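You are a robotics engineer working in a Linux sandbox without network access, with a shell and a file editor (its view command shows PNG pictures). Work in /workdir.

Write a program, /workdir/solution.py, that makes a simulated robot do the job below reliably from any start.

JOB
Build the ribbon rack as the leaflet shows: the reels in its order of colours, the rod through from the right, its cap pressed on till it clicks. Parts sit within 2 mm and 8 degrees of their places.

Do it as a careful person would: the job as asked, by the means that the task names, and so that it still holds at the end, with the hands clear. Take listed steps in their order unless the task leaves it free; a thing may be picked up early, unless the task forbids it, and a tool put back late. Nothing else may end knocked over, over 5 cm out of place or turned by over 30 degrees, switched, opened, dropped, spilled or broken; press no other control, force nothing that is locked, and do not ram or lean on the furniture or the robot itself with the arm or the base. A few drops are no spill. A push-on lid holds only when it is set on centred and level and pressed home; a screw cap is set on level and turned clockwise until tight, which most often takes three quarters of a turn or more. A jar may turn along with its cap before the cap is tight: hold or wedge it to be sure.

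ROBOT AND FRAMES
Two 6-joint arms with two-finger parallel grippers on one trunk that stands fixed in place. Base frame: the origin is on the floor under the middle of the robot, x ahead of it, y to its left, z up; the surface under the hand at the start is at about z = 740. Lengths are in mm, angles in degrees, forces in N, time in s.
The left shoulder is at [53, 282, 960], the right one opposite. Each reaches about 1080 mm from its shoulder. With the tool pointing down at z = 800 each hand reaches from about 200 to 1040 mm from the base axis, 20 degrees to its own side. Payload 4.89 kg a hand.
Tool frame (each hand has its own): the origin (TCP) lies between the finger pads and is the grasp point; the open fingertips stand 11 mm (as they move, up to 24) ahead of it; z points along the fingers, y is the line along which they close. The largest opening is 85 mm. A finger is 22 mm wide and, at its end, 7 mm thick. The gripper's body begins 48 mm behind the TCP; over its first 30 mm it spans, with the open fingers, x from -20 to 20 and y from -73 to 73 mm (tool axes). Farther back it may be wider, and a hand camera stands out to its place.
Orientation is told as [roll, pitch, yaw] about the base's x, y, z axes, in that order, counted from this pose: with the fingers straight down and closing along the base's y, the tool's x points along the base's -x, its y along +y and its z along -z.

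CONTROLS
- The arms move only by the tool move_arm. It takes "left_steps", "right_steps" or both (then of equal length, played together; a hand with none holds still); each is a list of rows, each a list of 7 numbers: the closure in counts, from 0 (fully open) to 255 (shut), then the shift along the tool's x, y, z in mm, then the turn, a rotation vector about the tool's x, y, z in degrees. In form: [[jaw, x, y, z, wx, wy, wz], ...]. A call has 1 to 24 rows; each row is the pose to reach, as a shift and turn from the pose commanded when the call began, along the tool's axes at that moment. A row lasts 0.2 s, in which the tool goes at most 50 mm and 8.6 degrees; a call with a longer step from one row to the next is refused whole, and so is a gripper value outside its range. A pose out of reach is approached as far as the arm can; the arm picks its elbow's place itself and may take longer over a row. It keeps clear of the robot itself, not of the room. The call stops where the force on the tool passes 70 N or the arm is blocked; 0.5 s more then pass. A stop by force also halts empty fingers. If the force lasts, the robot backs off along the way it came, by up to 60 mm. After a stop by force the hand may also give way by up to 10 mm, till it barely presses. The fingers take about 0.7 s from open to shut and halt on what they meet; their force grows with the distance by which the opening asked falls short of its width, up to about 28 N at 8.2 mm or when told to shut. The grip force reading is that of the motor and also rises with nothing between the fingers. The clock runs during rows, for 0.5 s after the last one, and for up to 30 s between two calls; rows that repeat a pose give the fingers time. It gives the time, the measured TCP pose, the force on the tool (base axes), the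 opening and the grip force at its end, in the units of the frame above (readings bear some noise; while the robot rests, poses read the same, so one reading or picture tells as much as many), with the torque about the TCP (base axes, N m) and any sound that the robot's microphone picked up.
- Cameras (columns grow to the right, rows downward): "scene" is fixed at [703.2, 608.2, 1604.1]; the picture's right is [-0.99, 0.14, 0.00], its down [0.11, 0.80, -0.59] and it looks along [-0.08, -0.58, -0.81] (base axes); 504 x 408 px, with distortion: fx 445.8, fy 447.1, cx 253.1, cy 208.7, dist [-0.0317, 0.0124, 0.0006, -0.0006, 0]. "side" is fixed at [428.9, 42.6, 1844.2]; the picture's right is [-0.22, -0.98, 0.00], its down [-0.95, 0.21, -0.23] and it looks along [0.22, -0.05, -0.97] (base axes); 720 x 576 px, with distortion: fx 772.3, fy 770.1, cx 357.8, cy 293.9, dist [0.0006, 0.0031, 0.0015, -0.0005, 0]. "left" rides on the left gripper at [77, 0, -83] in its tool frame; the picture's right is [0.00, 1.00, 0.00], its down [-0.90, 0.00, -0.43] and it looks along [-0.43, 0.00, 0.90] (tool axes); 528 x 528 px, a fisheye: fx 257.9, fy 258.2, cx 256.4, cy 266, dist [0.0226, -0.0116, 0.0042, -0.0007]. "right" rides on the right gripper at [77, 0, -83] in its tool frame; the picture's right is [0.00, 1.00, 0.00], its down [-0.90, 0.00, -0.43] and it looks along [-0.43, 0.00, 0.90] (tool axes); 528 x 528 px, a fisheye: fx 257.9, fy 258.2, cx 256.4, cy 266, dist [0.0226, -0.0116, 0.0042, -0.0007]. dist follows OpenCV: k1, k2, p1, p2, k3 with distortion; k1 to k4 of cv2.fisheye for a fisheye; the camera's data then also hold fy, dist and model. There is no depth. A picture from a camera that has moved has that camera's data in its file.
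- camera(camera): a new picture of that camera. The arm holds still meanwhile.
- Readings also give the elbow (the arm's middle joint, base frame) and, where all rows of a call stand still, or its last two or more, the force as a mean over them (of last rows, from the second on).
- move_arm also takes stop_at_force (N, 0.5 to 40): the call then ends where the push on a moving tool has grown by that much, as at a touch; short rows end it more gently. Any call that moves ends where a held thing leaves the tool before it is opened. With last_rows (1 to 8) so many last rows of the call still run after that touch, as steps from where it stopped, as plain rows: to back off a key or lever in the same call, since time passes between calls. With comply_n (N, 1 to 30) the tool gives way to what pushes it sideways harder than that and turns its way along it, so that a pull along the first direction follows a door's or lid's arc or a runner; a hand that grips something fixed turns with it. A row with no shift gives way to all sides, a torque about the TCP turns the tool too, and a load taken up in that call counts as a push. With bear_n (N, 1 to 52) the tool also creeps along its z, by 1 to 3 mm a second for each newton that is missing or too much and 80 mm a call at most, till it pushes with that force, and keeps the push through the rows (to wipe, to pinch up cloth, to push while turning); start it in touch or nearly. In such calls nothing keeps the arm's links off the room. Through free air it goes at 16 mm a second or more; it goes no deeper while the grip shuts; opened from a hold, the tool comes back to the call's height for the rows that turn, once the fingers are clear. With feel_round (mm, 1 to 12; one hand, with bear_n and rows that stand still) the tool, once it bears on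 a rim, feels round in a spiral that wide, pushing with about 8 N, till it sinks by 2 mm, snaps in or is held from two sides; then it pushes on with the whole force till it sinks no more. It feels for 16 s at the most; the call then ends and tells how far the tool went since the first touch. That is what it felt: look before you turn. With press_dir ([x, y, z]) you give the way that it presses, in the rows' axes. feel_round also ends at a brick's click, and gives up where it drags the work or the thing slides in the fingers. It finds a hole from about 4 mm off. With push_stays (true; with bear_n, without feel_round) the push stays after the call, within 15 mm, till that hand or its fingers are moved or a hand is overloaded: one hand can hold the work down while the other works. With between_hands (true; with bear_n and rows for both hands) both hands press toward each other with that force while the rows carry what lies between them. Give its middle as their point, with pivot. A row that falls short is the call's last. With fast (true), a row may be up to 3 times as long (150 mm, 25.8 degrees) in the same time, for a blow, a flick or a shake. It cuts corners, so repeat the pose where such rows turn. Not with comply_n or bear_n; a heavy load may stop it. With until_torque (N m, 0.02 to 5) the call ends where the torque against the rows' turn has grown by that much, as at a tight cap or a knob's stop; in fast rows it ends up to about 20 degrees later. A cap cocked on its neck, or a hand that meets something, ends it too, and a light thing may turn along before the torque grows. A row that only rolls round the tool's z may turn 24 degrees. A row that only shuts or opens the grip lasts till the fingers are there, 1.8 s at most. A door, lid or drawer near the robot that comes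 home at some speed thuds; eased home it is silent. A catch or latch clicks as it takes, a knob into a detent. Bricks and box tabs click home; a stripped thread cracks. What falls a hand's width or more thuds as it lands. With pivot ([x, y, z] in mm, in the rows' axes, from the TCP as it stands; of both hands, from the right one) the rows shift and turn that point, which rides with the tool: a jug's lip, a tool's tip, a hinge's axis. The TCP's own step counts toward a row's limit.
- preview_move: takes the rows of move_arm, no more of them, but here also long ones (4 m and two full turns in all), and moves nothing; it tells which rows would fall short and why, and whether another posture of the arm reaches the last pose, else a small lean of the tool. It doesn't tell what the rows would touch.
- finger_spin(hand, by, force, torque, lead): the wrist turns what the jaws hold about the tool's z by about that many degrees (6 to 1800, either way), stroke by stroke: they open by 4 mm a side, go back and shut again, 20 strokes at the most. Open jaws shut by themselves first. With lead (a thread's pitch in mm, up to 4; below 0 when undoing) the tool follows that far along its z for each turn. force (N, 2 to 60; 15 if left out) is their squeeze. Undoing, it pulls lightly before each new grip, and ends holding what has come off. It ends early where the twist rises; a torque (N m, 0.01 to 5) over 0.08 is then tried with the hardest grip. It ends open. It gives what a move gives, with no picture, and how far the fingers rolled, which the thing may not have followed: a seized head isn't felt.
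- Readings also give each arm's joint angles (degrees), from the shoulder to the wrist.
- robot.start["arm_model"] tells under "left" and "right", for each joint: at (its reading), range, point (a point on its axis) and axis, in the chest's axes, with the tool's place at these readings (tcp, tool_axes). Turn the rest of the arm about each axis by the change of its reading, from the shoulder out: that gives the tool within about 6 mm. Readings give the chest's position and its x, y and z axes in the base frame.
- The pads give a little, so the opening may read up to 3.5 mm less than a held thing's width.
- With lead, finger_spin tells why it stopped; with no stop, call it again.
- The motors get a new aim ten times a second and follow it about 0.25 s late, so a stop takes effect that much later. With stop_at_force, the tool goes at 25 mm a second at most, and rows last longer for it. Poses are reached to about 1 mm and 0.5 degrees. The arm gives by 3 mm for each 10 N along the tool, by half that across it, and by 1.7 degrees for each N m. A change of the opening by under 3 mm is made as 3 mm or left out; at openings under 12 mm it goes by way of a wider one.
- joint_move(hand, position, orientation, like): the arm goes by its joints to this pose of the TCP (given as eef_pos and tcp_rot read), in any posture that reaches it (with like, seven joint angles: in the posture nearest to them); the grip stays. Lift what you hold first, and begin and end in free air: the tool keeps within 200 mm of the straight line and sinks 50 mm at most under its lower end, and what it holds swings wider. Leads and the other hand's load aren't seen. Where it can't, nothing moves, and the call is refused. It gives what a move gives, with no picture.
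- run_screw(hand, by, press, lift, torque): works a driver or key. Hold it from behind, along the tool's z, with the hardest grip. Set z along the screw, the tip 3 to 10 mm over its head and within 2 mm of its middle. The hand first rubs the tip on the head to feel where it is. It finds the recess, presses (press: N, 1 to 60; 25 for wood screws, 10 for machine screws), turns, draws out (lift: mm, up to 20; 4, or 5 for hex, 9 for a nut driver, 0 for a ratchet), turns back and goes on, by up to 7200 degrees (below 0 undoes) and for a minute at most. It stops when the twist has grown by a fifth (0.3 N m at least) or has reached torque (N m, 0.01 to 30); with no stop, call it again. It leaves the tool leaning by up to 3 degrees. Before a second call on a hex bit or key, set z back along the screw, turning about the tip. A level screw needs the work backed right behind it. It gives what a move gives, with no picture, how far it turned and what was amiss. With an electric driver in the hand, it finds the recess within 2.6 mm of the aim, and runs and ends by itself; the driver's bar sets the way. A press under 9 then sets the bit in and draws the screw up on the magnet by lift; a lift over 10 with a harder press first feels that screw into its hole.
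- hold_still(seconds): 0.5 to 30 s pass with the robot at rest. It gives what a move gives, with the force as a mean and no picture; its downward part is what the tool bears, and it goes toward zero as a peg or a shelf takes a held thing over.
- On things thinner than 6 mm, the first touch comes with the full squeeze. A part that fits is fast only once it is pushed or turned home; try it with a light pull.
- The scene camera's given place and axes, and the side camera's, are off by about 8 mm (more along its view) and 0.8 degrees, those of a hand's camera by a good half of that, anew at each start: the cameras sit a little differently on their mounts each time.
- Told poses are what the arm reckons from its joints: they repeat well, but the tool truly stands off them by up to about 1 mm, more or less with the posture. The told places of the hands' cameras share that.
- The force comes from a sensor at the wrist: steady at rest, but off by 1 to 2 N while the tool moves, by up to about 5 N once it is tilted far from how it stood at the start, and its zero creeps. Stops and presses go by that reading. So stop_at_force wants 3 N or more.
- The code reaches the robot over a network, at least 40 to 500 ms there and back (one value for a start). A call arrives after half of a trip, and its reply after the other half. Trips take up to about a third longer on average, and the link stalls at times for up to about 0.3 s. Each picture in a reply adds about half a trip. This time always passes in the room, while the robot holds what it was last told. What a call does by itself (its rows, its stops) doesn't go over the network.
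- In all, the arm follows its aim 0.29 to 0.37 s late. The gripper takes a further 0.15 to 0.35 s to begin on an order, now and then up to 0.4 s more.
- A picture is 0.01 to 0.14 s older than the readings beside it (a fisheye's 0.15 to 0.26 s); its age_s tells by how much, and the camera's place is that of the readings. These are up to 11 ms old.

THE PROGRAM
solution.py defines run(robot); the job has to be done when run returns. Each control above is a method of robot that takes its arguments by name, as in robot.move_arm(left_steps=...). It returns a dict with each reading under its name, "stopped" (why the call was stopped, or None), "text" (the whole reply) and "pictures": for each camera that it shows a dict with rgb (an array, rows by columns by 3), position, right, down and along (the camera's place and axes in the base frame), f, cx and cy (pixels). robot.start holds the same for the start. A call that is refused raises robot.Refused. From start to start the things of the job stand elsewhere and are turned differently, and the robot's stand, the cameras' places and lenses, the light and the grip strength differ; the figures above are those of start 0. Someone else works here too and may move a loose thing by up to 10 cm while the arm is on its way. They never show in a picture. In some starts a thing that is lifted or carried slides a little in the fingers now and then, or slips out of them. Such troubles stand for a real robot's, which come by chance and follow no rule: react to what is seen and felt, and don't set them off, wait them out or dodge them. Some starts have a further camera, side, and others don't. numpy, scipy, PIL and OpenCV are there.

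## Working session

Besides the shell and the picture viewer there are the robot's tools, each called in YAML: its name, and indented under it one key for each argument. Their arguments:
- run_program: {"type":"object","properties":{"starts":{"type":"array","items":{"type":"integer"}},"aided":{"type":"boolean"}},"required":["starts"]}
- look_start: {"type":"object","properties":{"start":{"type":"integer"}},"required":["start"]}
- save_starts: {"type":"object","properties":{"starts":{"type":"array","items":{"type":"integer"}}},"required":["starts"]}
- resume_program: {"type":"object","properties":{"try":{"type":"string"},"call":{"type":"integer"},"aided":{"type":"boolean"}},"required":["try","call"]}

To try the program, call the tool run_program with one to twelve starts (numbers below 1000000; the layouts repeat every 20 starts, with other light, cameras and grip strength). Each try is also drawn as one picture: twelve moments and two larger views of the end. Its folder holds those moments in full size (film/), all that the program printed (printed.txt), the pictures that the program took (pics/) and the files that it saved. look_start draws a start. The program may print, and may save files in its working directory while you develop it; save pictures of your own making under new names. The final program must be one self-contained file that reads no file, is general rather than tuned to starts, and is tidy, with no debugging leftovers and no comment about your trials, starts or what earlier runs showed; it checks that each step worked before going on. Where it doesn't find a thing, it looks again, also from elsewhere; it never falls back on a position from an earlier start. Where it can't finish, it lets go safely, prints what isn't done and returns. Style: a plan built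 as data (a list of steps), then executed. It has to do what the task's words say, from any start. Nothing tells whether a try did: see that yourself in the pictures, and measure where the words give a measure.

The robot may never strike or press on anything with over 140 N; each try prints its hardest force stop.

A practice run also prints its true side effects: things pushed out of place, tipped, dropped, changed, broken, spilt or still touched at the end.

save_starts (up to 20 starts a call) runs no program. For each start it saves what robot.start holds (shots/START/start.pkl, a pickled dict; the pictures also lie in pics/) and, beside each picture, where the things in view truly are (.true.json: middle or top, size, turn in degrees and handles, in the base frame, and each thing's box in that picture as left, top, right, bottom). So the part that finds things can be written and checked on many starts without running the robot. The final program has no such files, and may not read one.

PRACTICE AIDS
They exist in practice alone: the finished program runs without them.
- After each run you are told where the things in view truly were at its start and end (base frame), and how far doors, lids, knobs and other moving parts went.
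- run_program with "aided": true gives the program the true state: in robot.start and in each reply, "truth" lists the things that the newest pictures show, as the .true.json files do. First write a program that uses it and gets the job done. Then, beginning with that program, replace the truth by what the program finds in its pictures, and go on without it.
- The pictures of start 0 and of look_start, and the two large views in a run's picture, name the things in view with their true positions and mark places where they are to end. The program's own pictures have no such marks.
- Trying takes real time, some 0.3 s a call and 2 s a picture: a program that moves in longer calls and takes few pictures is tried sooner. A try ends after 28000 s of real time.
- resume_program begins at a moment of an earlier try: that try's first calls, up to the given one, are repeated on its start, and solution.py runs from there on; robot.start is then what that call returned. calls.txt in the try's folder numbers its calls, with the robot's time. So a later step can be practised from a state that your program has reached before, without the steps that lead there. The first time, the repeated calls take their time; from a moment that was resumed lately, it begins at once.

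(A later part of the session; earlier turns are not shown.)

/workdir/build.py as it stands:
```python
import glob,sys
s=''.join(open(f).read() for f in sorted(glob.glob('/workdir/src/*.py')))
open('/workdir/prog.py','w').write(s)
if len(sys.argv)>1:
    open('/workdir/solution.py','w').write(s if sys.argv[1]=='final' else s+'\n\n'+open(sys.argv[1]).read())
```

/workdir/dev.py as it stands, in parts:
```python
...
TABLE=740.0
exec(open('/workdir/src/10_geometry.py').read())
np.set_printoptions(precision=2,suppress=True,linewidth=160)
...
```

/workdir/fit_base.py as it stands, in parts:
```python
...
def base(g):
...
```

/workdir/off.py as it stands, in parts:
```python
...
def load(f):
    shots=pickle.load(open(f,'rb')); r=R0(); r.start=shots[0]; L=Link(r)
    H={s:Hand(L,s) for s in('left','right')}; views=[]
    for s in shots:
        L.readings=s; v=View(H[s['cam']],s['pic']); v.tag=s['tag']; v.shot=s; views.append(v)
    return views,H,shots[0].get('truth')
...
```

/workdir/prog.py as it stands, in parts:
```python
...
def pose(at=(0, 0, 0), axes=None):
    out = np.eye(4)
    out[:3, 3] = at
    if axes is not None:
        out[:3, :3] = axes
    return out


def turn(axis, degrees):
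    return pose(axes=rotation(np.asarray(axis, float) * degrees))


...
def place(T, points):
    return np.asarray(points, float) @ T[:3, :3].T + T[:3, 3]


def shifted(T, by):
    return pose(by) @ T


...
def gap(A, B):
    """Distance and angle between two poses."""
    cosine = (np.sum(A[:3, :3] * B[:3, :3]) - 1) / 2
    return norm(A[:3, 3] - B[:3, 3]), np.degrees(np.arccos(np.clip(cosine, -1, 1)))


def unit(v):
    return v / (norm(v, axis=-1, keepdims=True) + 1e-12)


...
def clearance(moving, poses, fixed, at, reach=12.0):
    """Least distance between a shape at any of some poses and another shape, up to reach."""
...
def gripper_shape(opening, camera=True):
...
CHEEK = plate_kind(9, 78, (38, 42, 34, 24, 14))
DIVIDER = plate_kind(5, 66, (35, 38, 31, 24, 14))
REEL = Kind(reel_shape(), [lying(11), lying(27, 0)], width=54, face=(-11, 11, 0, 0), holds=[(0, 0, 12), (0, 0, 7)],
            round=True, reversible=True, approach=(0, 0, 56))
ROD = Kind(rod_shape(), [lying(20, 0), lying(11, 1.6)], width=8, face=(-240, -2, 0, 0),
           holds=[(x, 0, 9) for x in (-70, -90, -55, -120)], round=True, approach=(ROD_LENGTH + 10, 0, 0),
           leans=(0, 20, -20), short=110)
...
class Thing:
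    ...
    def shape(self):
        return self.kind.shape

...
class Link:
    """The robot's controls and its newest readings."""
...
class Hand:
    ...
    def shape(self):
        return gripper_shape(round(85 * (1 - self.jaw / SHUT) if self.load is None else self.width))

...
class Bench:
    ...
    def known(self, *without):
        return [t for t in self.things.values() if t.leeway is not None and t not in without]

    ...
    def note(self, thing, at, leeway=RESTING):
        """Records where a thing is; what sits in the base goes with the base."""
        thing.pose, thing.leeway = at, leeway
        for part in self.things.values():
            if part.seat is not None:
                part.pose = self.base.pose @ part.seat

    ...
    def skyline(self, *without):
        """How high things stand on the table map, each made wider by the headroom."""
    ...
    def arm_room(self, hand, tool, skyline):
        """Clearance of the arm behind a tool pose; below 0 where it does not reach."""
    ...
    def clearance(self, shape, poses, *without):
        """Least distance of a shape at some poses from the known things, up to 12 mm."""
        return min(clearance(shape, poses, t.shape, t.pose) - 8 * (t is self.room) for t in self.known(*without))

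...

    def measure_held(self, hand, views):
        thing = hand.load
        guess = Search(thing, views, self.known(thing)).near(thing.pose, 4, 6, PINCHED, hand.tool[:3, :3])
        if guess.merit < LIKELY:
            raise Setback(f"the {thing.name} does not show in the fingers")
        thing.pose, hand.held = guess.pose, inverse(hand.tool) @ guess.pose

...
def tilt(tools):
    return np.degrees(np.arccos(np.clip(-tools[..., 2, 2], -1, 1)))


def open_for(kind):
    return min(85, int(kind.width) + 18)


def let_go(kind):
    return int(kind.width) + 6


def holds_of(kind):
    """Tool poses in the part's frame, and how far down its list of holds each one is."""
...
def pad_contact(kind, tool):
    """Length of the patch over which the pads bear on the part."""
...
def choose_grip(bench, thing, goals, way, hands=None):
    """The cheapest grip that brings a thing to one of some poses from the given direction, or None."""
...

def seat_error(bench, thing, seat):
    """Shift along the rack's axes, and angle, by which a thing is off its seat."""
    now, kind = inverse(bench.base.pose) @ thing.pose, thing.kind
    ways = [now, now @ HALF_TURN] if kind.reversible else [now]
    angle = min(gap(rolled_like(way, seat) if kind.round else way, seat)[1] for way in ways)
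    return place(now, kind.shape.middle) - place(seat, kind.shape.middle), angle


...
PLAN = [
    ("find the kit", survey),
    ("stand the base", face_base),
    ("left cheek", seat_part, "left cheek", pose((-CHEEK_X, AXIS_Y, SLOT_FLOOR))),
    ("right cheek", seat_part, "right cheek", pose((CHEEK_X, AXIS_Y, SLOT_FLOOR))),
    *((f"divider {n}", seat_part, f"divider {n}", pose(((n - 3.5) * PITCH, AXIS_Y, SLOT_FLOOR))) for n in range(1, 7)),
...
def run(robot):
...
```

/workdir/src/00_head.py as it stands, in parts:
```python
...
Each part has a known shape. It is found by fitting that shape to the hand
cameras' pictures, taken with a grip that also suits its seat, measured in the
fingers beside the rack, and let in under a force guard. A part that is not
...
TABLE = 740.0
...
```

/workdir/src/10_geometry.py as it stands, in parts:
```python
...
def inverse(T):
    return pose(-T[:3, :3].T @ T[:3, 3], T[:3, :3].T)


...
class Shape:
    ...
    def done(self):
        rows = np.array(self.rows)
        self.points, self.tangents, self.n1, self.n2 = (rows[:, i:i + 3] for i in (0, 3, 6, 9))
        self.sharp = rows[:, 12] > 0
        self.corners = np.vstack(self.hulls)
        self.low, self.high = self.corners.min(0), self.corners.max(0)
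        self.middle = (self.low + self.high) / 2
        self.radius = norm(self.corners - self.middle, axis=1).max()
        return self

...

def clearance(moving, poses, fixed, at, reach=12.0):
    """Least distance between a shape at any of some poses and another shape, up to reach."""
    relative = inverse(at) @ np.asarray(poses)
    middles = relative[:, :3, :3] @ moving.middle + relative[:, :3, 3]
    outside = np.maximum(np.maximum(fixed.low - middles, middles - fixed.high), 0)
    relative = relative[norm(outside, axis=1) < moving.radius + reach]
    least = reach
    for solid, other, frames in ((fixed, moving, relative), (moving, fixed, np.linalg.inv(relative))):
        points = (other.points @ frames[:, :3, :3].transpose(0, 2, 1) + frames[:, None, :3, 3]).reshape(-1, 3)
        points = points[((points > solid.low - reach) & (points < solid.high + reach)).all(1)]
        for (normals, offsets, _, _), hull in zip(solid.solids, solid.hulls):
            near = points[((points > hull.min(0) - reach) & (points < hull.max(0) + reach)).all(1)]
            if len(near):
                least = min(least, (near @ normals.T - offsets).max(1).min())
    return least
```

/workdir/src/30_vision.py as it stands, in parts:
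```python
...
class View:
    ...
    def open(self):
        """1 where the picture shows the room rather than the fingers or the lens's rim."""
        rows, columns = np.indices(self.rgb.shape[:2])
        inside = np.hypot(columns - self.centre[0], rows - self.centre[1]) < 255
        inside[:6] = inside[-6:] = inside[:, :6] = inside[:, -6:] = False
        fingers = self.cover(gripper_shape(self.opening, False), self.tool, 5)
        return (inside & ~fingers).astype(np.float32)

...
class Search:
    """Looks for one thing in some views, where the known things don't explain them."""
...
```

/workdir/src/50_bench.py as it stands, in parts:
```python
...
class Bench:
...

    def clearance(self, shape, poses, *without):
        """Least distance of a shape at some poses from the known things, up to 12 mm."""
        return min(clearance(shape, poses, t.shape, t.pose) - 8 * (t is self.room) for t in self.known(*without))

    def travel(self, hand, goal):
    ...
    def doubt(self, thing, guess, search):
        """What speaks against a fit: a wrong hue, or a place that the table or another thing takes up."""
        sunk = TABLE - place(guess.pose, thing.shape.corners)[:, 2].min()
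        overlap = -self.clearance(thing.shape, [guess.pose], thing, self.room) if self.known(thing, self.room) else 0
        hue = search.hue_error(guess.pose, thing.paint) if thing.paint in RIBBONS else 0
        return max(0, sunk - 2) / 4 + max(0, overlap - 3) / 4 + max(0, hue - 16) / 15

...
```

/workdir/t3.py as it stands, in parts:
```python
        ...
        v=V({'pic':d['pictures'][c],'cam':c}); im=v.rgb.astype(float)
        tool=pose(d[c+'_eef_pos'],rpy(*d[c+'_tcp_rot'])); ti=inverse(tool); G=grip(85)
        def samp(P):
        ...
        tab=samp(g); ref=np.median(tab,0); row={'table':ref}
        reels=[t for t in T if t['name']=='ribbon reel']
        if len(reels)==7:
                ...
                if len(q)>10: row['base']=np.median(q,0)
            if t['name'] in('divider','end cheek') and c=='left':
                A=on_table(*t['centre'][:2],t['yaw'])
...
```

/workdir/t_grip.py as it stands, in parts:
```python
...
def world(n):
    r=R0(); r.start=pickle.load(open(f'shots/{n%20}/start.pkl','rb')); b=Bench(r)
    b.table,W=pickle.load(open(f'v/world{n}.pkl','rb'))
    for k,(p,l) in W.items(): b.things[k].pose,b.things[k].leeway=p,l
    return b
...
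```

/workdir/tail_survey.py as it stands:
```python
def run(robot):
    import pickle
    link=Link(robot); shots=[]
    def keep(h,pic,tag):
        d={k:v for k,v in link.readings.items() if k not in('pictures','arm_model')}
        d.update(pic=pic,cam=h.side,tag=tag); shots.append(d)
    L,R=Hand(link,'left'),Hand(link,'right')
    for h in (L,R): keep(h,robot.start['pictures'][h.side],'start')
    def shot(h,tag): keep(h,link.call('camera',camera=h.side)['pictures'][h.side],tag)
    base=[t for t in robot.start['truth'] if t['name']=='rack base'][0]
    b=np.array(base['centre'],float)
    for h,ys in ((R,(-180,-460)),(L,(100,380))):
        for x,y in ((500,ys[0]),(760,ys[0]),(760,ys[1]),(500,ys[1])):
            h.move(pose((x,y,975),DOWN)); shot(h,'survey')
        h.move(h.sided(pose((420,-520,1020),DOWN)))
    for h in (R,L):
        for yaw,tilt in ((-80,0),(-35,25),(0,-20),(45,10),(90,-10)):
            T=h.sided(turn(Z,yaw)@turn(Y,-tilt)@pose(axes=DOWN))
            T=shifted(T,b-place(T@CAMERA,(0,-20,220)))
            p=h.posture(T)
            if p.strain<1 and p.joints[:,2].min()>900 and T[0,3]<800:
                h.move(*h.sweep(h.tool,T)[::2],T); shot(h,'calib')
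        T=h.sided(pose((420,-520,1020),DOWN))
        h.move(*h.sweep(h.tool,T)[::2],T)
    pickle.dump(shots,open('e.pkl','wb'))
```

View /workdir/start0/pics/000_side.png

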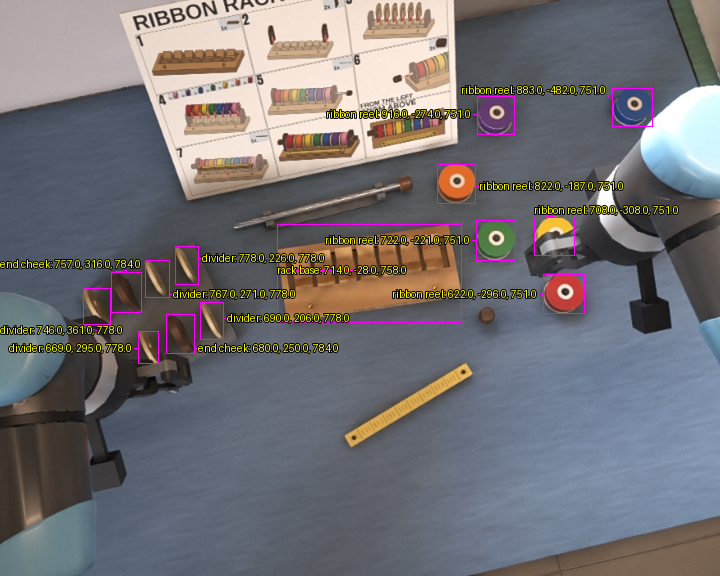

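```bash
cd /workdir && export OMP_NUM_THREADS=1 OPENBLAS_NUM_THREADS=1 && cat > t_rod.py <<'E'
from t_grip import *
b=world(40)
for st in PLAN[2:-3]:
    b.things[st[2]].seat=st[3]
b.note(b.base,b.base.pose)
th=b.things['rod']; kind=ROD
print(th.pose, b.things['stand'].pose, b.base.pose)
holds,ranks=holds_of(kind)
t=tilt(th.pose@holds); 
starts=np.array([th.pose @ turn(X, roll) for roll in range(0, 360, 15)])
pk=tilt(starts[:,None]@holds)
for s,h in list(zip(*np.where(pk<3)))[:8]:
    hold=holds[h]; tool=starts[s]@hold
    print(s,h,ranks[h],'pad',pad_contact(kind,hold),'foul',[clearance(gripper_shape(o), [hold], kind.shape, pose()) for o in (let_go(kind), open_for(kind))],
      'low',place(tool,gripper_shape(8).corners)[:,2].min()-TABLE,
      {k.name:round(clearance(gripper_shape(open_for(kind)),[tool],k.shape,k.pose),1) for k in b.known(th) if clearance(gripper_shape(open_for(kind)),[tool],k.shape,k.pose)<12}, b.arm_room(b.right,tool,b.skyline(th)))
E
python3 t_rod.py
```

```text
[[   0.03    1.      0.    835.73]
 [  -1.      0.03   -0.   -102.33]
 [  -0.     -0.      1.    759.91]
 [   0.      0.      0.      1.  ]] [[  0.03   1.     0.   832.33]
 [ -1.     0.03   0.    13.62]
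 [  0.     0.     1.   740.  ]
 [  0.     0.     0.     1.  ]] [[ -0.08   1.     0.   714.82]
 [ -1.    -0.08   0.   -27.65]
 [  0.     0.     1.   740.  ]
 [  0.     0.     0.     1.  ]]
0 96 0 pad 20.0 foul [np.float64(2.9999999999999214), np.float64(8.999999999999762)] low 10.932152918117595 {'stand': np.float64(7.4)} 91.39746051242159
0 97 0 pad 20.0 foul [np.float64(2.9999999999999196), np.float64(8.99999999999976)] low 10.932152918117595 {'stand': np.float64(7.4)} 91.39746051242159
0 288 1 pad 20.0 foul [np.float64(2.9999999999999214), np.float64(8.999999999999762)] low 10.93827217013029 {'stand': np.float64(7.4)} 91.91027968064043
0 289 1 pad 20.0 foul [np.float64(2.9999999999999196), np.float64(8.99999999999976)] low 10.93827217013029 {'stand': np.float64(7.4)} 91.91027968064043
0 480 2 pad 20.0 foul [np.float64(2.9999999999999214), np.float64(8.999999999999762)] low 10.92756347910813 {'stand': np.float64(7.0)} 91.0128461362574
0 481 2 pad 20.0 foul [np.float64(2.9999999999999205), np.float64(8.99999999999976)] low 10.92756347910813 {'stand': np.float64(7.0)} 91.0128461362574
0 672 3 pad 20.0 foul [np.float64(2.9999999999999214), np.float64(8.999999999999762)] low 10.947451048149446 {'stand': np.float64(7.4)} 92.67950843296884
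0 673 3 pad 20.0 foul [np.float64(2.9999999999999205), np.float64(8.99999999999976)] low 10.947451048149446 {'stand': np.float64(7.4)} 92.67950843296884
```

```bash
cd /workdir && export OMP_NUM_THREADS=1 OPENBLAS_NUM_THREADS=1 && cat >> t_rod.py <<'E'
seat=PLAN[-3][3]; goal=b.base.pose@seat; way=b.base.pose[:3,:3]@kind.approach
for h in (96,97):
  tool=goal@holds[h]
  print(tilt(tool), [b.arm_room(b.right,e,b.skyline(th)) for e in (tool,shifted(tool,way))])
  for short in np.linspace(0,kind.short,12):
    at=shifted(tool,short*unit(way))
    print(short, b.clearance(gripper_shape(let_go(kind)),[at],th), place(at,gripper_shape(8).corners)[:,2].min()-TABLE)
import cProfile
cProfile.run('g=choose_grip(b,th,[goal],way,[b.right])',sort='cumtime',filename='/tmp/p')
import pstats; pstats.Stats('/tmp/p').sort_stats('cumtime').print_stats(14)
print(g)
E
python3 t_rod.py | tail -60
```

```text
 [  0.     0.     0.     1.  ]]
0 96 0 pad 20.0 foul [np.float64(2.9999999999999214), np.float64(8.999999999999762)] low 10.932152918117595 {'stand': np.float64(7.4)} 91.39746051242159
0 97 0 pad 20.0 foul [np.float64(2.9999999999999196), np.float64(8.99999999999976)] low 10.932152918117595 {'stand': np.float64(7.4)} 91.39746051242159
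0 288 1 pad 20.0 foul [np.float64(2.9999999999999214), np.float64(8.999999999999762)] low 10.93827217013029 {'stand': np.float64(7.4)} 91.91027968064043
0 289 1 pad 20.0 foul [np.float64(2.9999999999999196), np.float64(8.99999999999976)] low 10.93827217013029 {'stand': np.float64(7.4)} 91.91027968064043
0 480 2 pad 20.0 foul [np.float64(2.9999999999999214), np.float64(8.999999999999762)] low 10.92756347910813 {'stand': np.float64(7.0)} 91.0128461362574
0 481 2 pad 20.0 foul [np.float64(2.9999999999999205), np.float64(8.99999999999976)] low 10.92756347910813 {'stand': np.float64(7.0)} 91.0128461362574
0 672 3 pad 20.0 foul [np.float64(2.9999999999999214), np.float64(8.999999999999762)] low 10.947451048149446 {'stand': np.float64(7.4)} 92.67950843296884
0 673 3 pad 20.0 foul [np.float64(2.9999999999999205), np.float64(8.99999999999976)] low 10.947451048149446 {'stand': np.float64(7.4)} 92.67950843296884
0.0 [np.float64(109.78461538461534), np.float64(186.78461538461534)]
0.0 -6.200000000000024 40.60000000000002
10.0 -10.514285714285727 40.60000000000002
20.0 -10.000000000000044 40.60000000000002
30.0 -7.800000000000097 40.60000000000002
40.0 -10.600000000000144 40.60000000000002
50.0 -10.25714285714268 40.60000000000002
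60.0 -9.600000000000236 40.60000000000002
70.0 -4.083851358317435 40.60000000000002
80.0 -4.083851358317322 40.60000000000002
90.0 0.9999999999996554 40.60000000000002
100.0 4.0 40.60000000000002
110.0 4.0 40.60000000000002
0.0 [np.float64(109.78461538461534), np.float64(186.78461538461534)]
0.0 -6.200000000000026 40.60000000000002
10.0 -10.514285714285728 40.60000000000002
20.0 -10.000000000000046 40.60000000000002
30.0 -7.800000000000098 40.60000000000002
40.0 -10.600000000000144 40.60000000000002
50.0 -10.257142857142682 40.60000000000002
60.0 -9.600000000000238 40.60000000000002
70.0 -4.083851358317435 40.60000000000002
80.0 -4.083851358317322 40.60000000000002
90.0 0.9999999999996554 40.60000000000002
100.0 4.0 40.60000000000002
110.0 4.0 40.60000000000002
Fri Jan  1 13:01:19 2027    /tmp/p

         17474662 function calls (17330301 primitive calls) in 24.577 seconds

   Ordered by: cumulative time
   List reduced from 173 to 14 due to restriction <14>

   ncalls  tottime  percall  cumtime  percall filename:lineno(function)
        1    0.000    0.000   24.580   24.580 {built-in method builtins.exec}
        1    0.000    0.000   24.580   24.580 <string>:1(<module>)
        1    0.015    0.015   24.579   24.579 /workdir/prog.py:1217(choose_grip)
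150277/7316    0.053    0.000   24.038    0.003 {built-in method builtins.min}
    89560   11.814    0.000   23.568    0.000 /workdir/prog.py:206(clearance)
     1704    0.002    0.000   23.191    0.014 /workdir/prog.py:1280(<lambda>)
      350    0.040    0.000   23.189    0.066 /workdir/prog.py:1252(place_cost)
     4200    0.012    0.000   23.040    0.005 /workdir/prog.py:1034(clearance)
    92400    0.093    0.000   22.988    0.000 /workdir/prog.py:1036(<genexpr>)
  3947355    7.502    0.000    7.502    0.000 {method 'reduce' of 'numpy.ufunc' objects}
  1302760    0.488    0.000    4.052    0.000 {method 'all' of 'numpy.ndarray' objects}
  1273100    0.420    0.000    2.878    0.000 {method 'max' of 'numpy.ndarray' objects}
  1272925    0.431    0.000    2.562    0.000 {method 'min' of 'numpy.ndarray' objects}


None
```

```bash
cd /workdir && export OMP_NUM_THREADS=1 OPENBLAS_NUM_THREADS=1 && python3 - <<'E'
import re
p='src/10_geometry.py'; s=open(p).read()
s=s.replace("""        self.low, self.high = self.corners.min(0), self.corners.max(0)
""","""        self.lows, self.highs = np.array([(hull.min(0), hull.max(0)) for hull in self.hulls]).transpose(1, 0, 2)
        self.low, self.high = self.corners.min(0), self.corners.max(0)
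""")
old=s[s.index("def clearance("):]
new='''def clearance(moving, poses, fixed, at, reach=12.0):
    """Least distance between a shape at any of some poses and another shape, up to reach."""
    relative = inverse(at) @ np.asarray(poses)
    centres = (moving.lows + moving.highs) / 2 @ relative[:, :3, :3].transpose(0, 2, 1) + relative[:, None, :3, 3]
    halves = (moving.highs - moving.lows) / 2 @ np.abs(relative[:, :3, :3]).transpose(0, 2, 1) + reach
    relative = relative[((centres + halves > fixed.low) & (centres - halves < fixed.high)).all(2).any(1)]
    least = reach
    if not len(relative):
        return least
    for solid, other, frames in ((fixed, moving, relative), (moving, fixed, np.linalg.inv(relative))):
        points = (other.points @ frames[:, :3, :3].transpose(0, 2, 1) + frames[:, None, :3, 3]).reshape(-1, 3)
        points = points[((points > solid.low - reach) & (points < solid.high + reach)).all(1)]
        near = ((points > solid.lows[:, None] - reach) & (points < solid.highs[:, None] + reach)).all(2)
        for i in np.flatnonzero(near.any(1)):
            normals, offsets = solid.solids[i][:2]
            least = min(least, (points[near[i]] @ normals.T - offsets).max(1).min())
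    return least


'''
s=s.replace(old,new); open(p,'w').write(s)
p='src/50_bench.py'; s=open(p).read()
s=s.replace("""        return min(clearance(shape, poses, t.shape, t.pose) - 8 * (t is self.room) for t in self.known(*without))
""","""        margins = {thing: 8 * (thing is self.room) for thing in self.known(*without)}
        return min([12] + [clearance(shape, poses, t.shape, t.pose, 12 + m) - m for t, m in margins.items()])
""")
s=s.replace("""-self.clearance(thing.shape, [guess.pose], thing, self.room) if self.known(thing, self.room) else 0""","""-self.clearance(thing.shape, [guess.pose], thing, self.room)""")
open(p,'w').write(s)
E
python3 build.py; (python3 t_grip.py 40 41 42 43 44 45 46 47 48 49 > o1 &  python3 t_grip.py 50 51 52 53 54 55 56 57 58 59 > o2; wait); cat o1 o2
```

```text
40 | lef:l c0.9 t0/0 s0 | rig:l c2.1 t4/4 s0 | div:l c1.2 t4/4 s0 | div:l c1.2 t4/4 s0 | div:l c1.3 t4/4 s0 | div:l c1.5 t4/4 s0 | div:l c1.8 t4/4 s0 | div:l c2.0 t4/4 s0 | red:r c6.0 t49/41 s0 | ora:r c6.6 t49/41 s0 | yel:r c5.6 t49/41 s0 | gre:r c5.8 t45/45 s0 | blu:r c5.5 t45/45 s0 | pur:r c5.9 t49/41 s0 | pin:r c5.6 t45/45 s0 | rod:r c2.1 t4/4 s100(5s) | cap:l c6.5 t49/41 s0 | rul:r c2.4 t0/5 s5(19s) 33
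41 | lef:l c0.9 t0/0 s0 | rig:l c1.7 t4/4 s0 | div:l c1.1 t0/0 s0 | div:l c1.2 t0/0 s0 | div:l c1.2 t4/4 s0 | div:l c1.4 t4/4 s0 | div:l c1.5 t4/4 s0 | div:l c1.8 t4/4 s0 | red:r c6.0 t49/41 s0 | ora:r c6.1 t49/41 s0 | yel:r c5.5 t49/41 s0 | gre:r c5.6 t49/41 s0 | blu:r c5.4 t45/45 s0 | pur:r c5.8 t49/41 s0 | pin:r c5.6 t45/45 s0 | rod:r c2.0 t4/4 s100(5s) | cap:l c6.0 t56/34 s0 | rul:l c2.4 t0/5 s5(17s) 29
42 | lef:l c0.8 t0/0 s0 | rig:l c1.6 t4/4 s0 | div:l c1.1 t0/0 s0 | div:l c1.1 t4/4 s0 | div:l c1.1 t4/4 s0 | div:l c1.2 t4/4 s0 | div:l c1.4 t4/4 s0 | div:l c1.6 t4/4 s0 | red:r c6.1 t49/41 s0 | ora:r c5.9 t49/41 s0 | yel:r c5.6 t49/41 s0 | gre:r c5.4 t49/41 s0 | blu:r c5.4 t45/45 s0 | pur:r c5.7 t49/41 s0 | pin:r c5.6 t45/45 s0 | rod:r c1.7 t0/0 s100(4s) | cap:l c6.1 t49/41 s0 | rul:l c2.5 t0/5 s5(16s) 27
43 | bas:r c0.5 t0/0 s0 | -> [565.  15.] -90 | lef:l c0.8 t0/0 s0 | rig:l c1.4 t0/0 s0 | div:l c1.1 t0/0 s0 | div:l c1.1 t4/4 s0 | div:l c1.1 t0/0 s0 | div:l c1.1 t0/0 s0 | div:l c1.3 t4/4 s0 | div:l c1.5 t4/4 s0 | red:r c6.2 t49/41 s0 | ora:r c5.8 t49/41 s0 | yel:r c5.6 t49/41 s0 | gre:r c5.6 t45/45 s0 | blu:r c5.4 t45/45 s0 | pur:r c5.5 t49/41 s0 | pin:r c5.7 t49/41 s0 | rod:r c1.8 t0/0 s100(4s) | cap:l c6.7 t49/41 s0 | rul:l c2.4 t0/5 s5(16s) 27
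44 | lef:l c0.9 t0/0 s0 | rig:l c2.9 t11/11 s0 | div:l c1.2 t4/4 s0 | div:l c1.6 t4/4 s0 | div:l c1.8 t4/4 s0 | div:l c2.0 t8/8 s0 | div:l c2.3 t8/8 s0 | div:l c2.7 t8/8 s0 | red:r c5.6 t49/41 s0 | ora:r c5.6 t49/41 s0 | yel:r c5.5 t49/41 s0 | gre:r c5.4 t45/45 s0 | blu:r c5.5 t45/45 s0 | pur:r c5.7 t49/41 s0 | pin:r c5.6 t45/45 s0 | rod:r c1.8 t4/4 s100(4s) | cap:l c6.2 t49/41 s0 | rul:r c2.7 t0/5 s5(18s) 33
45 | lef:l c0.9 t0/0 s0 | rig:l c1.6 t4/4 s0 | div:l c1.3 t0/0 s0 | div:l c1.2 t4/4 s0 | div:l c1.4 t0/0 s0 | div:l c1.3 t4/4 s0 | div:l c1.6 t0/0 s0 | div:l c1.5 t4/4 s0 | red:r c6.5 t49/41 s0 | ora:r c6.4 t49/41 s0 | yel:r c5.8 t49/41 s0 | gre:r c6.0 t45/45 s0 | blu:r c5.5 t45/45 s0 | pur:r c6.2 t56/34 s0 | pin:r c5.6 t45/45 s0 | rod:r c3.0 t8/7 s100(6s) | cap:l c6.5 t56/34 s0 | rul:l c2.5 t0/5 s5(17s) 31
46 | lef:l c1.0 t0/0 s0 | rig:l c2.3 t8/7 s0 | div:l c1.3 t4/4 s0 | div:l c1.3 t4/4 s0 | div:l c1.4 t4/4 s0 | div:l c1.6 t4/4 s0 | div:l c1.9 t4/4 s0 | div:l c2.1 t8/7 s0 | red:r c5.9 t49/41 s0 | ora:r c5.8 t49/41 s0 | yel:r c5.5 t49/41 s0 | gre:r c5.8 t49/41 s0 | blu:r c5.4 t45/45 s0 | pur:r c6.0 t49/41 s0 | pin:r c5.7 t45/45 s0 | rod:r c2.1 t4/4 s100(5s) | cap:l c6.7 t56/34 s0 | rul:l c2.5 t0/5 s5(17s) 30
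47 | lef:l c0.9 t0/0 s0 | rig:l c1.8 t4/4 s0 | div:l c1.2 t4/4 s0 | div:l c1.2 t4/4 s0 | div:l c1.2 t4/4 s0 | div:l c1.3 t4/4 s0 | div:l c1.6 t4/4 s0 | div:l c1.8 t4/4 s0 | red:r c6.1 t49/41 s0 | ora:r c5.9 t49/41 s0 | yel:r c5.5 t49/41 s0 | gre:r c5.7 t49/41 s0 | blu:r c5.4 t45/45 s0 | pur:r c6.0 t49/41 s0 | pin:r c5.6 t45/45 s0 | rod:r c2.2 t4/4 s100(5s) | cap:l c6.3 t49/41 s0 | rul:l c2.4 t0/5 s5(16s) 29
48 | bas:l c0.9 t0/0 s0 | -> [730.  45.] -90 | lef:l c1.0 t0/0 s0 | rig:l c1.7 t4/4 s0 | div:l c1.2 t0/0 s0 | div:l c1.3 t4/4 s0 | div:l c1.3 t4/4 s0 | div:l c1.3 t4/4 s0 | div:l c1.4 t4/4 s0 | div:l c1.7 t4/4 s0 | red:r c6.2 t49/41 s0 | ora:r c6.2 t49/41 s0 | yel:r c5.9 t49/41 s0 | gre:r c5.9 t45/45 s0 | blu:r c5.5 t45/45 s0 | pur:r c6.2 t56/34 s0 | pin:r c5.7 t45/45 s0 | rod:r c3.0 t8/7 s100(7s) | cap:l c5.6 t49/41 s0 | rul:r c3.0 t0/5 s5(18s) 32
49 | lef:l c1.1 t4/4 s0 | rig:l c3.6 t19/19 s0 | div:l c1.5 t4/4 s0 | div:l c1.7 t4/4 s0 | div:l c2.0 t7/8 s0 | div:l c2.4 t7/8 s0 | div:l c2.8 t7/8 s0 | div:l c3.2 t11/11 s0 | red:r c5.7 t49/41 s0 | ora:r c6.4 t49/41 s0 | yel:r c5.5 t49/41 s0 | gre:r c5.5 t45/45 s0 | blu:r c5.6 t45/45 s0 | pur:r c6.1 t49/41 s0 | pin:r c5.6 t45/45 s0 | rod:r c2.6 t4/4 s100(6s) | cap:l c7.7 t49/41 s0 | rul:r c2.4 t0/5 s5(15s) 32
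50 | lef:l c0.8 t0/0 s0 | rig:l c1.8 t4/4 s0 | div:l c1.1 t4/4 s0 | div:l c1.2 t4/4 s0 | div:l c1.2 t4/4 s0 | div:l c1.3 t4/4 s0 | div:l c1.5 t4/4 s0 | div:l c1.8 t4/4 s0 | red:r c6.0 t49/41 s0 | ora:r c6.0 t49/41 s0 | yel:r c5.6 t49/41 s0 | gre:r c5.5 t45/45 s0 | blu:r c5.4 t45/45 s0 | pur:r c6.1 t49/41 s0 | pin:r c5.8 t45/45 s0 | rod:r c1.9 t4/4 s100(4s) | cap:l c6.5 t49/41 s0 | rul:l c2.3 t0/5 s5(18s) 31
51 | bas:r c0.4 t0/0 s0 | -> [640. -60.] -78 | lef:l c0.9 t0/0 s0 | rig:l c2.2 t4/4 s0 | div:l c1.2 t0/0 s0 | div:l c1.2 t4/4 s0 | div:l c1.4 t4/4 s0 | div:l c1.7 t4/4 s0 | div:l c1.9 t4/4 s0 | div:l c2.1 t4/4 s0 | red:r c5.8 t49/41 s0 | ora:r c5.5 t49/41 s0 | yel:r c5.6 t49/41 s0 | gre:r c5.5 t45/45 s0 | blu:r c5.4 t45/45 s0 | pur:r c5.6 t49/41 s0 | pin:r c5.6 t45/45 s0 | rod:r c1.7 t0/0 s100(4s) | cap:l c7.1 t49/41 s0 | rul:l c2.9 t0/5 s5(19s) 33
52 | bas:r c1.1 t0/0 s0 | -> [745.   0.] -102 | lef:l c1.0 t0/0 s0 | rig:l c1.9 t4/4 s0 | div:l c1.3 t4/4 s0 | div:l c1.5 t4/4 s0 | div:l c1.4 t4/4 s0 | div:l c1.4 t4/4 s0 | div:l c1.6 t4/4 s0 | div:l c1.9 t4/4 s0 | red:r c6.0 t49/41 s0 | ora:r c6.1 t49/41 s0 | yel:r c5.7 t49/41 s0 | gre:r c5.8 t45/45 s0 | blu:r c5.4 t45/45 s0 | pur:r c6.4 t52/38 s0 | pin:r c5.6 t45/45 s0 | rod:r c2.6 t7/7 s100(6s) | cap:l c6.7 t49/41 s0 | rul:l c2.5 t0/5 s5(16s) 30
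53 | bas:l c0.3 t0/0 s0 | -> [670.  30.] -78 | lef:l c1.1 t0/0 s0 | rig:l c1.6 t4/4 s0 | div:l c1.3 t0/0 s0 | div:l c1.3 t0/0 s0 | div:l c1.4 t0/0 s0 | div:l c1.4 t4/4 s0 | div:l c1.5 t4/4 s0 | div:l c1.7 t4/4 s0 | red:r c6.4 t49/41 s0 | ora:r c6.1 t49/41 s0 | yel:r c5.8 t49/41 s0 | gre:r c5.6 t45/45 s0 | blu:r c5.5 t45/45 s0 | pur:r c5.8 t49/41 s0 | pin:r c5.6 t45/45 s0 | rod:r c2.1 t4/4 s100(4s) | cap:l c6.8 t49/41 s0 | rul:r c2.7 t0/5 s5(17s) 30
54 | bas:r c0.5 t0/0 s0 | -> [685. -45.] -90 | lef:l c0.9 t0/0 s0 | rig:l c2.0 t4/4 s0 | div:l c1.2 t4/4 s0 | div:l c1.2 t4/4 s0 | div:l c1.3 t4/4 s0 | div:l c1.5 t4/4 s0 | div:l c1.8 t4/4 s0 | div:l c2.0 t4/4 s0 | red:r c5.8 t49/41 s0 | ora:r c5.5 t49/41 s0 | yel:r c5.5 t49/41 s0 | gre:r c5.8 t45/45 s0 | blu:r c5.4 t45/45 s0 | pur:r c5.7 t49/41 s0 | pin:r c5.7 t45/45 s0 | rod:r c1.9 t0/0 s100(4s) | cap:l c8.3 t49/41 s0 | rul:r c2.4 t0/5 s5(17s) 29
55 | lef:l c0.8 t0/0 s0 | rig:l c2.3 t4/4 s0 | div:l c1.4 t4/4 s0 | div:l c1.5 t4/4 s0 | div:l c1.7 t4/4 s0 | div:l c1.9 t4/4 s0 | div:l c2.1 t4/4 s0 | div:l c2.3 t4/4 s0 | red:r c5.7 t49/41 s0 | ora:r c5.7 t49/41 s0 | yel:r c5.5 t49/41 s0 | gre:r c6.3 t41/49 s0 | blu:r c5.5 t45/45 s0 | pur:r c5.5 t49/41 s0 | pin:r c5.6 t45/45 s0 | rod:r c1.8 t0/0 s100(4s) | cap:l c6.9 t56/34 s0 | rul:l c3.0 t0/5 s5(20s) 33
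56 | lef:l c0.9 t0/0 s0 | rig:l c1.6 t4/4 s0 | div:l c1.2 t0/0 s0 | div:l c1.2 t4/4 s0 | div:l c1.2 t4/4 s0 | div:l c1.2 t4/4 s0 | div:l c1.5 t4/4 s0 | div:l c1.6 t4/4 s0 | red:r c6.3 t49/41 s0 | ora:r c6.0 t49/41 s0 | yel:r c5.7 t49/41 s0 | gre:r c5.5 t45/45 s0 | blu:r c5.4 t45/45 s0 | pur:r c6.2 t49/41 s0 | pin:r c5.7 t45/45 s0 | rod:r c2.0 t4/4 s100(4s) | cap:l c6.5 t49/41 s0 | rul:l c2.5 t0/5 s5(17s) 28
57 | lef:l c1.1 t4/4 s0 | rig:r c2.9 t15/15 s0 | div:l c1.9 t8/8 s0 | div:r c1.5 t4/4 s0 | div:l c2.3 t8/8 s0 | div:r c2.3 t7/7 s0 | div:l c2.8 t8/8 s0 | div:r c2.8 t7/7 s0 | red:r c5.7 t49/41 s0 | ora:r c5.7 t49/41 s0 | yel:r c5.6 t49/41 s0 | gre:r c5.5 t45/45 s0 | blu:r c5.4 t45/45 s0 | pur:r c5.6 t49/41 s0 | pin:r c5.6 t45/45 s0 | rod:r c1.8 t0/0 s100(4s) | cap:l c6.8 t49/41 s0 | rul:r c2.5 t0/5 s5(17s) 33
58 | lef:l c0.9 t0/0 s0 | rig:l c1.9 t4/4 s0 | div:l c1.2 t4/4 s0 | div:l c1.2 t0/0 s0 | div:l c1.2 t4/4 s0 | div:l c1.4 t4/4 s0 | div:l c1.6 t4/4 s0 | div:l c1.9 t4/4 s0 | red:r c6.0 t49/41 s0 | ora:r c5.8 t49/41 s0 | yel:r c5.5 t49/41 s0 | gre:r c5.5 t45/45 s0 | blu:r c5.5 t45/45 s0 | pur:r c5.6 t49/41 s0 | pin:r c5.7 t45/45 s0 | rod:r c1.8 t4/4 s100(4s) | cap:l c6.7 t49/41 s0 | rul:l c2.7 t0/5 s5(18s) 30
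59 | lef:l c1.0 t0/0 s0 | rig:l c2.4 t8/7 s0 | div:l c1.3 t0/0 s0 | div:l c1.4 t4/4 s0 | div:l c1.5 t4/4 s0 | div:l c1.8 t4/4 s0 | div:l c2.0 t4/4 s0 | div:l c2.3 t4/4 s0 | red:r c5.8 t49/41 s0 | ora:r c5.6 t49/41 s0 | yel:r c5.6 t49/41 s0 | gre:r c5.7 t49/41 s0 | blu:r c5.5 t45/45 s0 | pur:r c5.6 t49/41 s0 | pin:r c5.7 t45/45 s0 | rod:r c1.8 t4/4 s100(4s) | cap:l c6.9 t53/38 s0 | rul:r c2.3 t0/5 s5(15s) 28
```

```bash
cd /workdir && cat > tail_dev.py <<'E'
# ---- dev tail ----
import pickle, time, os, json, traceback, sys
np.set_printoptions(precision=1, suppress=True, linewidth=200)
CFG = json.load(open('/workdir/cfg.json'))
LOG = open('log.txt', 'w'); STATES = open('states.pkl', 'wb')
D = type('D', (), dict(n=0, bench=None, t=0.0, truth=None, cpu=0))
def log(*a): print(f'[{D.n} {D.t:.0f}s]', *a, file=LOG, flush=True)
def dump(b):
    return dict(table=b.table, things={k: {f: getattr(t, f) for f in ('pose', 'leeway', 'seat')} for k, t in b.things.items()},
                hands={h.side: dict(mount=h.mount, offset=h.offset, jaw=h.jaw, load=h.load and h.load.name, held=h.held, backing=h.backing) for h in b.hands},
                readings={k: v for k, v in b.left.link.readings.items() if k not in ('pictures',)})
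def restore(b, s):
    b.table = s['table']
    for k, v in s['things'].items(): b.things[k].__dict__.update(v)
    for h in b.hands:
        h.__dict__.update(s['hands'][h.side]); h.load = h.load and b.things[h.load]
_call = Link.call
def call(self, control, **a):
    if D.bench: pickle.dump((D.n, dump(D.bench)), STATES); STATES.flush()
    r = _call(self, control, **a); D.n += 1; D.t = r.get('time', D.t)
    if control == 'camera': D.truth = r.get('truth')
    heard = [l for l in r['text'].split('\n') if 'heard' in l or 'sound' in l]
    if r.get('stopped') or heard:
        sides = [s for s in ('left', 'right') if s + '_steps' in a]
        log('  !', r.get('stopped'), heard, *[(s, np.array(r[s + '_eef_pos']), np.array(r[s + '_force'])) for s in sides])
    return r
Link.call = call
def versus(t):
    names = {'base': 'rack base'}
    own = names.get(t.name) or {CHEEK: 'end cheek', DIVIDER: 'divider', REEL: 'ribbon reel'}.get(t.kind)
    c = [np.array(q['centre']) for q in (D.truth or []) if q['name'] == own and 'centre' in q]
    if not c or t.pose is None: return ''
    e = min((t.middle - q for q in c), key=norm)
    return f'err{e}'
_near = Search.near
def near(self, at, *a, **k):
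    t = time.process_time(); g = _near(self, at, *a, **k); D.last = f'm{g.merit:.2f} q{g.quality:.2f} n{g.support} moved{place(g.pose, g.shape.middle) - place(at, g.shape.middle)} {gap(g.pose, at)[1]:.1f}deg cpu{time.process_time() - t:.1f}'
    return g
Search.near = near
def wrapm(cls, name, after):
    f = getattr(cls, name) if cls else globals()[name]
    def g(*a, **k):
        r = None
        try:
            r = f(*a, **k); return r
        finally:
            try: after(r, *a, **k)
            except Exception as e: log('logfail', name, repr(e))
    if cls: setattr(cls, name, g)
    else: globals()[name] = g
wrapm(Bench, 'sight', lambda r, b, t, *a, **k: log('  sight', t.name, D.last, versus(t)))
wrapm(Bench, 'measure_held', lambda r, b, h, *a: log('  held', h.load.name, D.last, versus(h.load), 'w', h.width))
wrapm(Bench, 'search', lambda r, b, t, v, rests, *a, **k: log('  search', t.name, len(v), 'views', 'rests' if rests else 'free', [(round(g.merit, 2), g.pose[:3, 3].round()) for g in r[:3]]))
wrapm(Bench, 'find', lambda r, b, t: log('  find', t.name, t.leeway is not None, versus(t)))
wrapm(None, 'choose_grip', lambda g, b, t, *a, **k: log('  grip', t.name, g and f"{g.hand.side} c{g.cost:.1f} t{tilt(g.start @ g.tool):.0f}/{tilt(g.goal @ g.tool):.0f} s{g.short:.0f}"))
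wrapm(None, 'seat_error', lambda r, b, t, s: norm(r[0]) < 30 and log('  seat', t.name, r[0], round(r[1], 1)))
wrapm(Hand, 'fingers', lambda r, h, o: log('  fingers', h.side, o, '->', h.width))
_print = print
def print(*a, **k):
    if not k: log('PRINT', *a)
    _print(*a, **k)
_init = Bench.__init__
def init(self, robot):
    _init(self, robot); D.bench = self
    res = CFG.get('resume')
    if res:
        f = open(f"/workdir/runs/{res['try']}/states.pkl", 'rb')
        while True:
            n, s = pickle.load(f)
            if n == res['call']: break
        restore(self, s); D.n = n
        PLAN[:] = PLAN[[p[0] for p in PLAN].index(res['step']):]
    if CFG.get('until'): PLAN[:] = PLAN[:[p[0] for p in PLAN].index(CFG['until']) + 1]
Bench.__init__ = init
_carry = carry_out
def carry_out(b, title, *a):
    log('STEP', title, f'cpu {time.process_time():.0f}'); return _carry(b, title, *a)
_run = run
def run(robot):
    try: _run(robot)
    except Exception:
        log(traceback.format_exc()); _print('CRASH', traceback.format_exc()[-300:])
    if D.bench: pickle.dump((D.n, dump(D.bench)), STATES); STATES.flush()
    log('END', f'cpu {time.process_time():.0f}')
E
echo '{"until":"rod"}' > cfg.json; python3 build.py tail_dev.py; head -c 1500 runs/007_start50/calls.txt; ls runs/007_start50/pics | head -5
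```

```text
1 1.6 s move_arm
2 1.7 s camera
3 4.2 s move_arm
4 4.3 s camera
5 7.0 s move_arm
6 7.1 s camera
7 9.6 s move_arm
8 9.7 s camera
9 11.6 s move_arm
10 13.6 s move_arm
11 13.7 s camera
12 16.2 s move_arm
13 16.3 s camera
14 19.0 s move_arm
15 19.1 s camera
16 21.6 s move_arm
17 21.7 s camera
18 23.8 s move_arm
19 29.4 s move_arm
20 29.5 s camera
21 32.8 s move_arm
22 32.9 s camera
23 36.6 s move_arm
24 36.7 s camera
25 40.0 s move_arm
26 40.1 s camera
27 43.4 s move_arm
28 43.5 s camera
29 49.2 s move_arm
30 54.8 s move_arm
31 54.9 s camera
32 58.2 s move_arm
33 58.3 s camera
34 62.0 s move_arm
35 62.1 s camera
36 65.4 s move_arm
37 65.5 s camera
38 68.8 s move_arm
39 68.9 s camera
40 74.6 s move_arm
000_left.json
000_left.png
000_right.json
000_right.png
000_scene.json
```

run_program:
  starts: [60,63]
  aided: true

```text
start 60: the program ran to its end; ended at 625 s after 284 calls; force stops 0; side effects: none; picture: runs/008_start60/film.png
truly, at the start (base frame, mm): rack base middle [714.0, -28.0, 758.0], turned -94.0 degrees; end cheek middle [757.0, 316.0, 784.0], turned -77.0 degrees; divider middle [658.0, 340.0, 778.0], turned -77.0 degrees; divider middle [669.0, 295.0, 778.0], turned -77.0 degrees; divider middle [690.0, 206.0, 778.0], turned -77.0 degrees; divider middle [746.0, 361.0, 778.0], turned -77.0 degrees; divider middle [767.0, 271.0, 778.0], turned -77.0 degrees; divider middle [778.0, 226.0, 778.0], turned -77.0 degrees; end cheek middle [680.0, 250.0, 784.0], turned -77.0 degrees; ribbon reel middle [622.0, -296.0, 751.0], turned 94.0 degrees; ribbon reel middle [822.0, -187.0, 751.0], turned 90.0 degrees; ribbon reel middle [708.0, -308.0, 751.0], turned 156.0 degrees; ribbon reel middle [722.0, -221.0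, 751.0], turned -170.0 degrees; ribbon reel middle [883.0, -482.0, 751.0], turned -123.0 degrees; ribbon reel middle [916.0, -274.0, 751.0], turned 147.0 degrees; ribbon reel middle [683.0, -431.0, 751.0], turned 67.0 degrees
truly, at the end (base frame, mm): rack base middle [714.0, -28.0, 758.0], turned -94.0 degrees; end cheek middle [719.0, -142.0, 787.0], turned -94.0 degrees; divider middle [723.0, -76.0, 781.0], turned -94.0 degrees; divider middle [726.0, -45.0, 781.0], turned -94.0 degrees; divider middle [733.0, 50.0, 781.0], turned -94.0 degrees; divider middle [722.0, -108.0, 781.0], turned -94.0 degrees; divider middle [728.0, -13.0, 781.0], turned -94.0 degrees; divider middle [731.0, 19.0, 781.0], turned -94.0 degrees; end cheek middle [735.0, 84.0, 787.0], turned -95.0 degrees; ribbon reel middle [622.0, -296.0, 751.0], turned 94.0 degrees; ribbon reel middle [822.0, -187.0, 751.0], turned 90.0 degrees; ribbon reel middle [708.0, -308.0, 751.0], turned 156.0 degrees; ribbon reel middle [722.0, -221.0, 751.0], turned -170.0 degrees; ribbon reel middle [883.0, -482.0, 751.0], turned -123.0 degrees; ribbon reel middle [916.0, -274.0, 751.0], turned 147.0 degrees; ribbon reel middle [683.0, -431.0, 751.0], turned 67.0 degrees
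divider 5: the divider 5 does not sit right
red reel: the red reel could not be gripped
red reel: the red reel could not be gripped
red reel: the red reel could not be gripped
red reel: the red reel could not be gripped
red reel: the red reel could not be gripped
red reel: the red reel could not be gripped
not done: red reel

start 63: the program ran to its end; ended at 660 s after 303 calls; force stops 0; side effects: none; picture: runs/008_start63/film.png
truly, at the start (base frame, mm): rack base middle [603.0, -2.0, 758.0], turned 171.0 degrees; end cheek middle [737.0, 374.0, 784.0], turned -67.0 degrees; divider middle [636.0, 381.0, 778.0], turned -67.0 degrees; divider middle [654.0, 339.0, 778.0], turned -67.0 degrees; divider middle [690.0, 254.0, 778.0], turned -67.0 degrees; divider middle [719.0, 417.0, 778.0], turned -67.0 degrees; divider middle [755.0, 332.0, 778.0], turned -67.0 degrees; divider middle [773.0, 290.0, 778.0], turned -67.0 degrees; end cheek middle [672.0, 297.0, 784.0], turned -67.0 degrees; ribbon reel middle [651.0, -305.0, 751.0], turned 172.0 degrees; ribbon reel middle [707.0, -148.0, 751.0], turned -35.0 degrees; ribbon reel middle [587.0, -394.0, 751.0], turned 107.0 degrees; ribbon reel middle [540.0, -192.0, 751.0], turned 31.0 degrees; ribbon reel middle [740.0, -453.0, 751.0], turned -114.0 degrees; ribbon reel middle [780.0, -310.0, 751.0], turned -139.0 degrees; ribbon reel middle [410.0, -352.0, 751.0], turned 78.0 degrees
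truly, at the end (base frame, mm): rack base middle [565.0, 15.0, 758.0], turned -90.0 degrees; end cheek middle [579.0, -98.0, 787.0], turned -90.0 degrees; divider middle [578.0, -32.0, 781.0], turned -89.0 degrees; divider middle [578.0, 0.0, 781.0], turned -89.0 degrees; divider middle [578.0, 94.0, 781.0], turned -90.0 degrees; divider middle [578.0, -64.0, 781.0], turned -90.0 degrees; divider middle [578.0, 31.0, 781.0], turned -89.0 degrees; divider middle [578.0, 63.0, 781.0], turned -90.0 degrees; end cheek middle [577.0, 128.0, 787.0], turned -89.0 degrees; ribbon reel middle [651.0, -305.0, 751.0], turned 172.0 degrees; ribbon reel middle [707.0, -148.0, 751.0], turned -35.0 degrees; ribbon reel middle [587.0, -394.0, 751.0], turned 107.0 degrees; ribbon reel middle [540.0, -192.0, 751.0], turned 31.0 degrees; ribbon reel middle [740.0, -453.0, 751.0], turned -114.0 degrees; ribbon reel middle [780.0, -310.0, 751.0], turned -139.0 degrees; ribbon reel middle [410.0, -352.0, 751.0], turned 78.0 degrees
divider 1: the divider 1 does not show in the fingers
divider 2: the divider 2 does not show in the fingers
red reel: the red reel could not be gripped
red reel: the red reel could not be gripped
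red reel: the red reel could not be gripped
red reel: the red reel could not be gripped
red reel: the red reel could not be gripped
red reel: the red reel could not be gripped
not done: red reel
```

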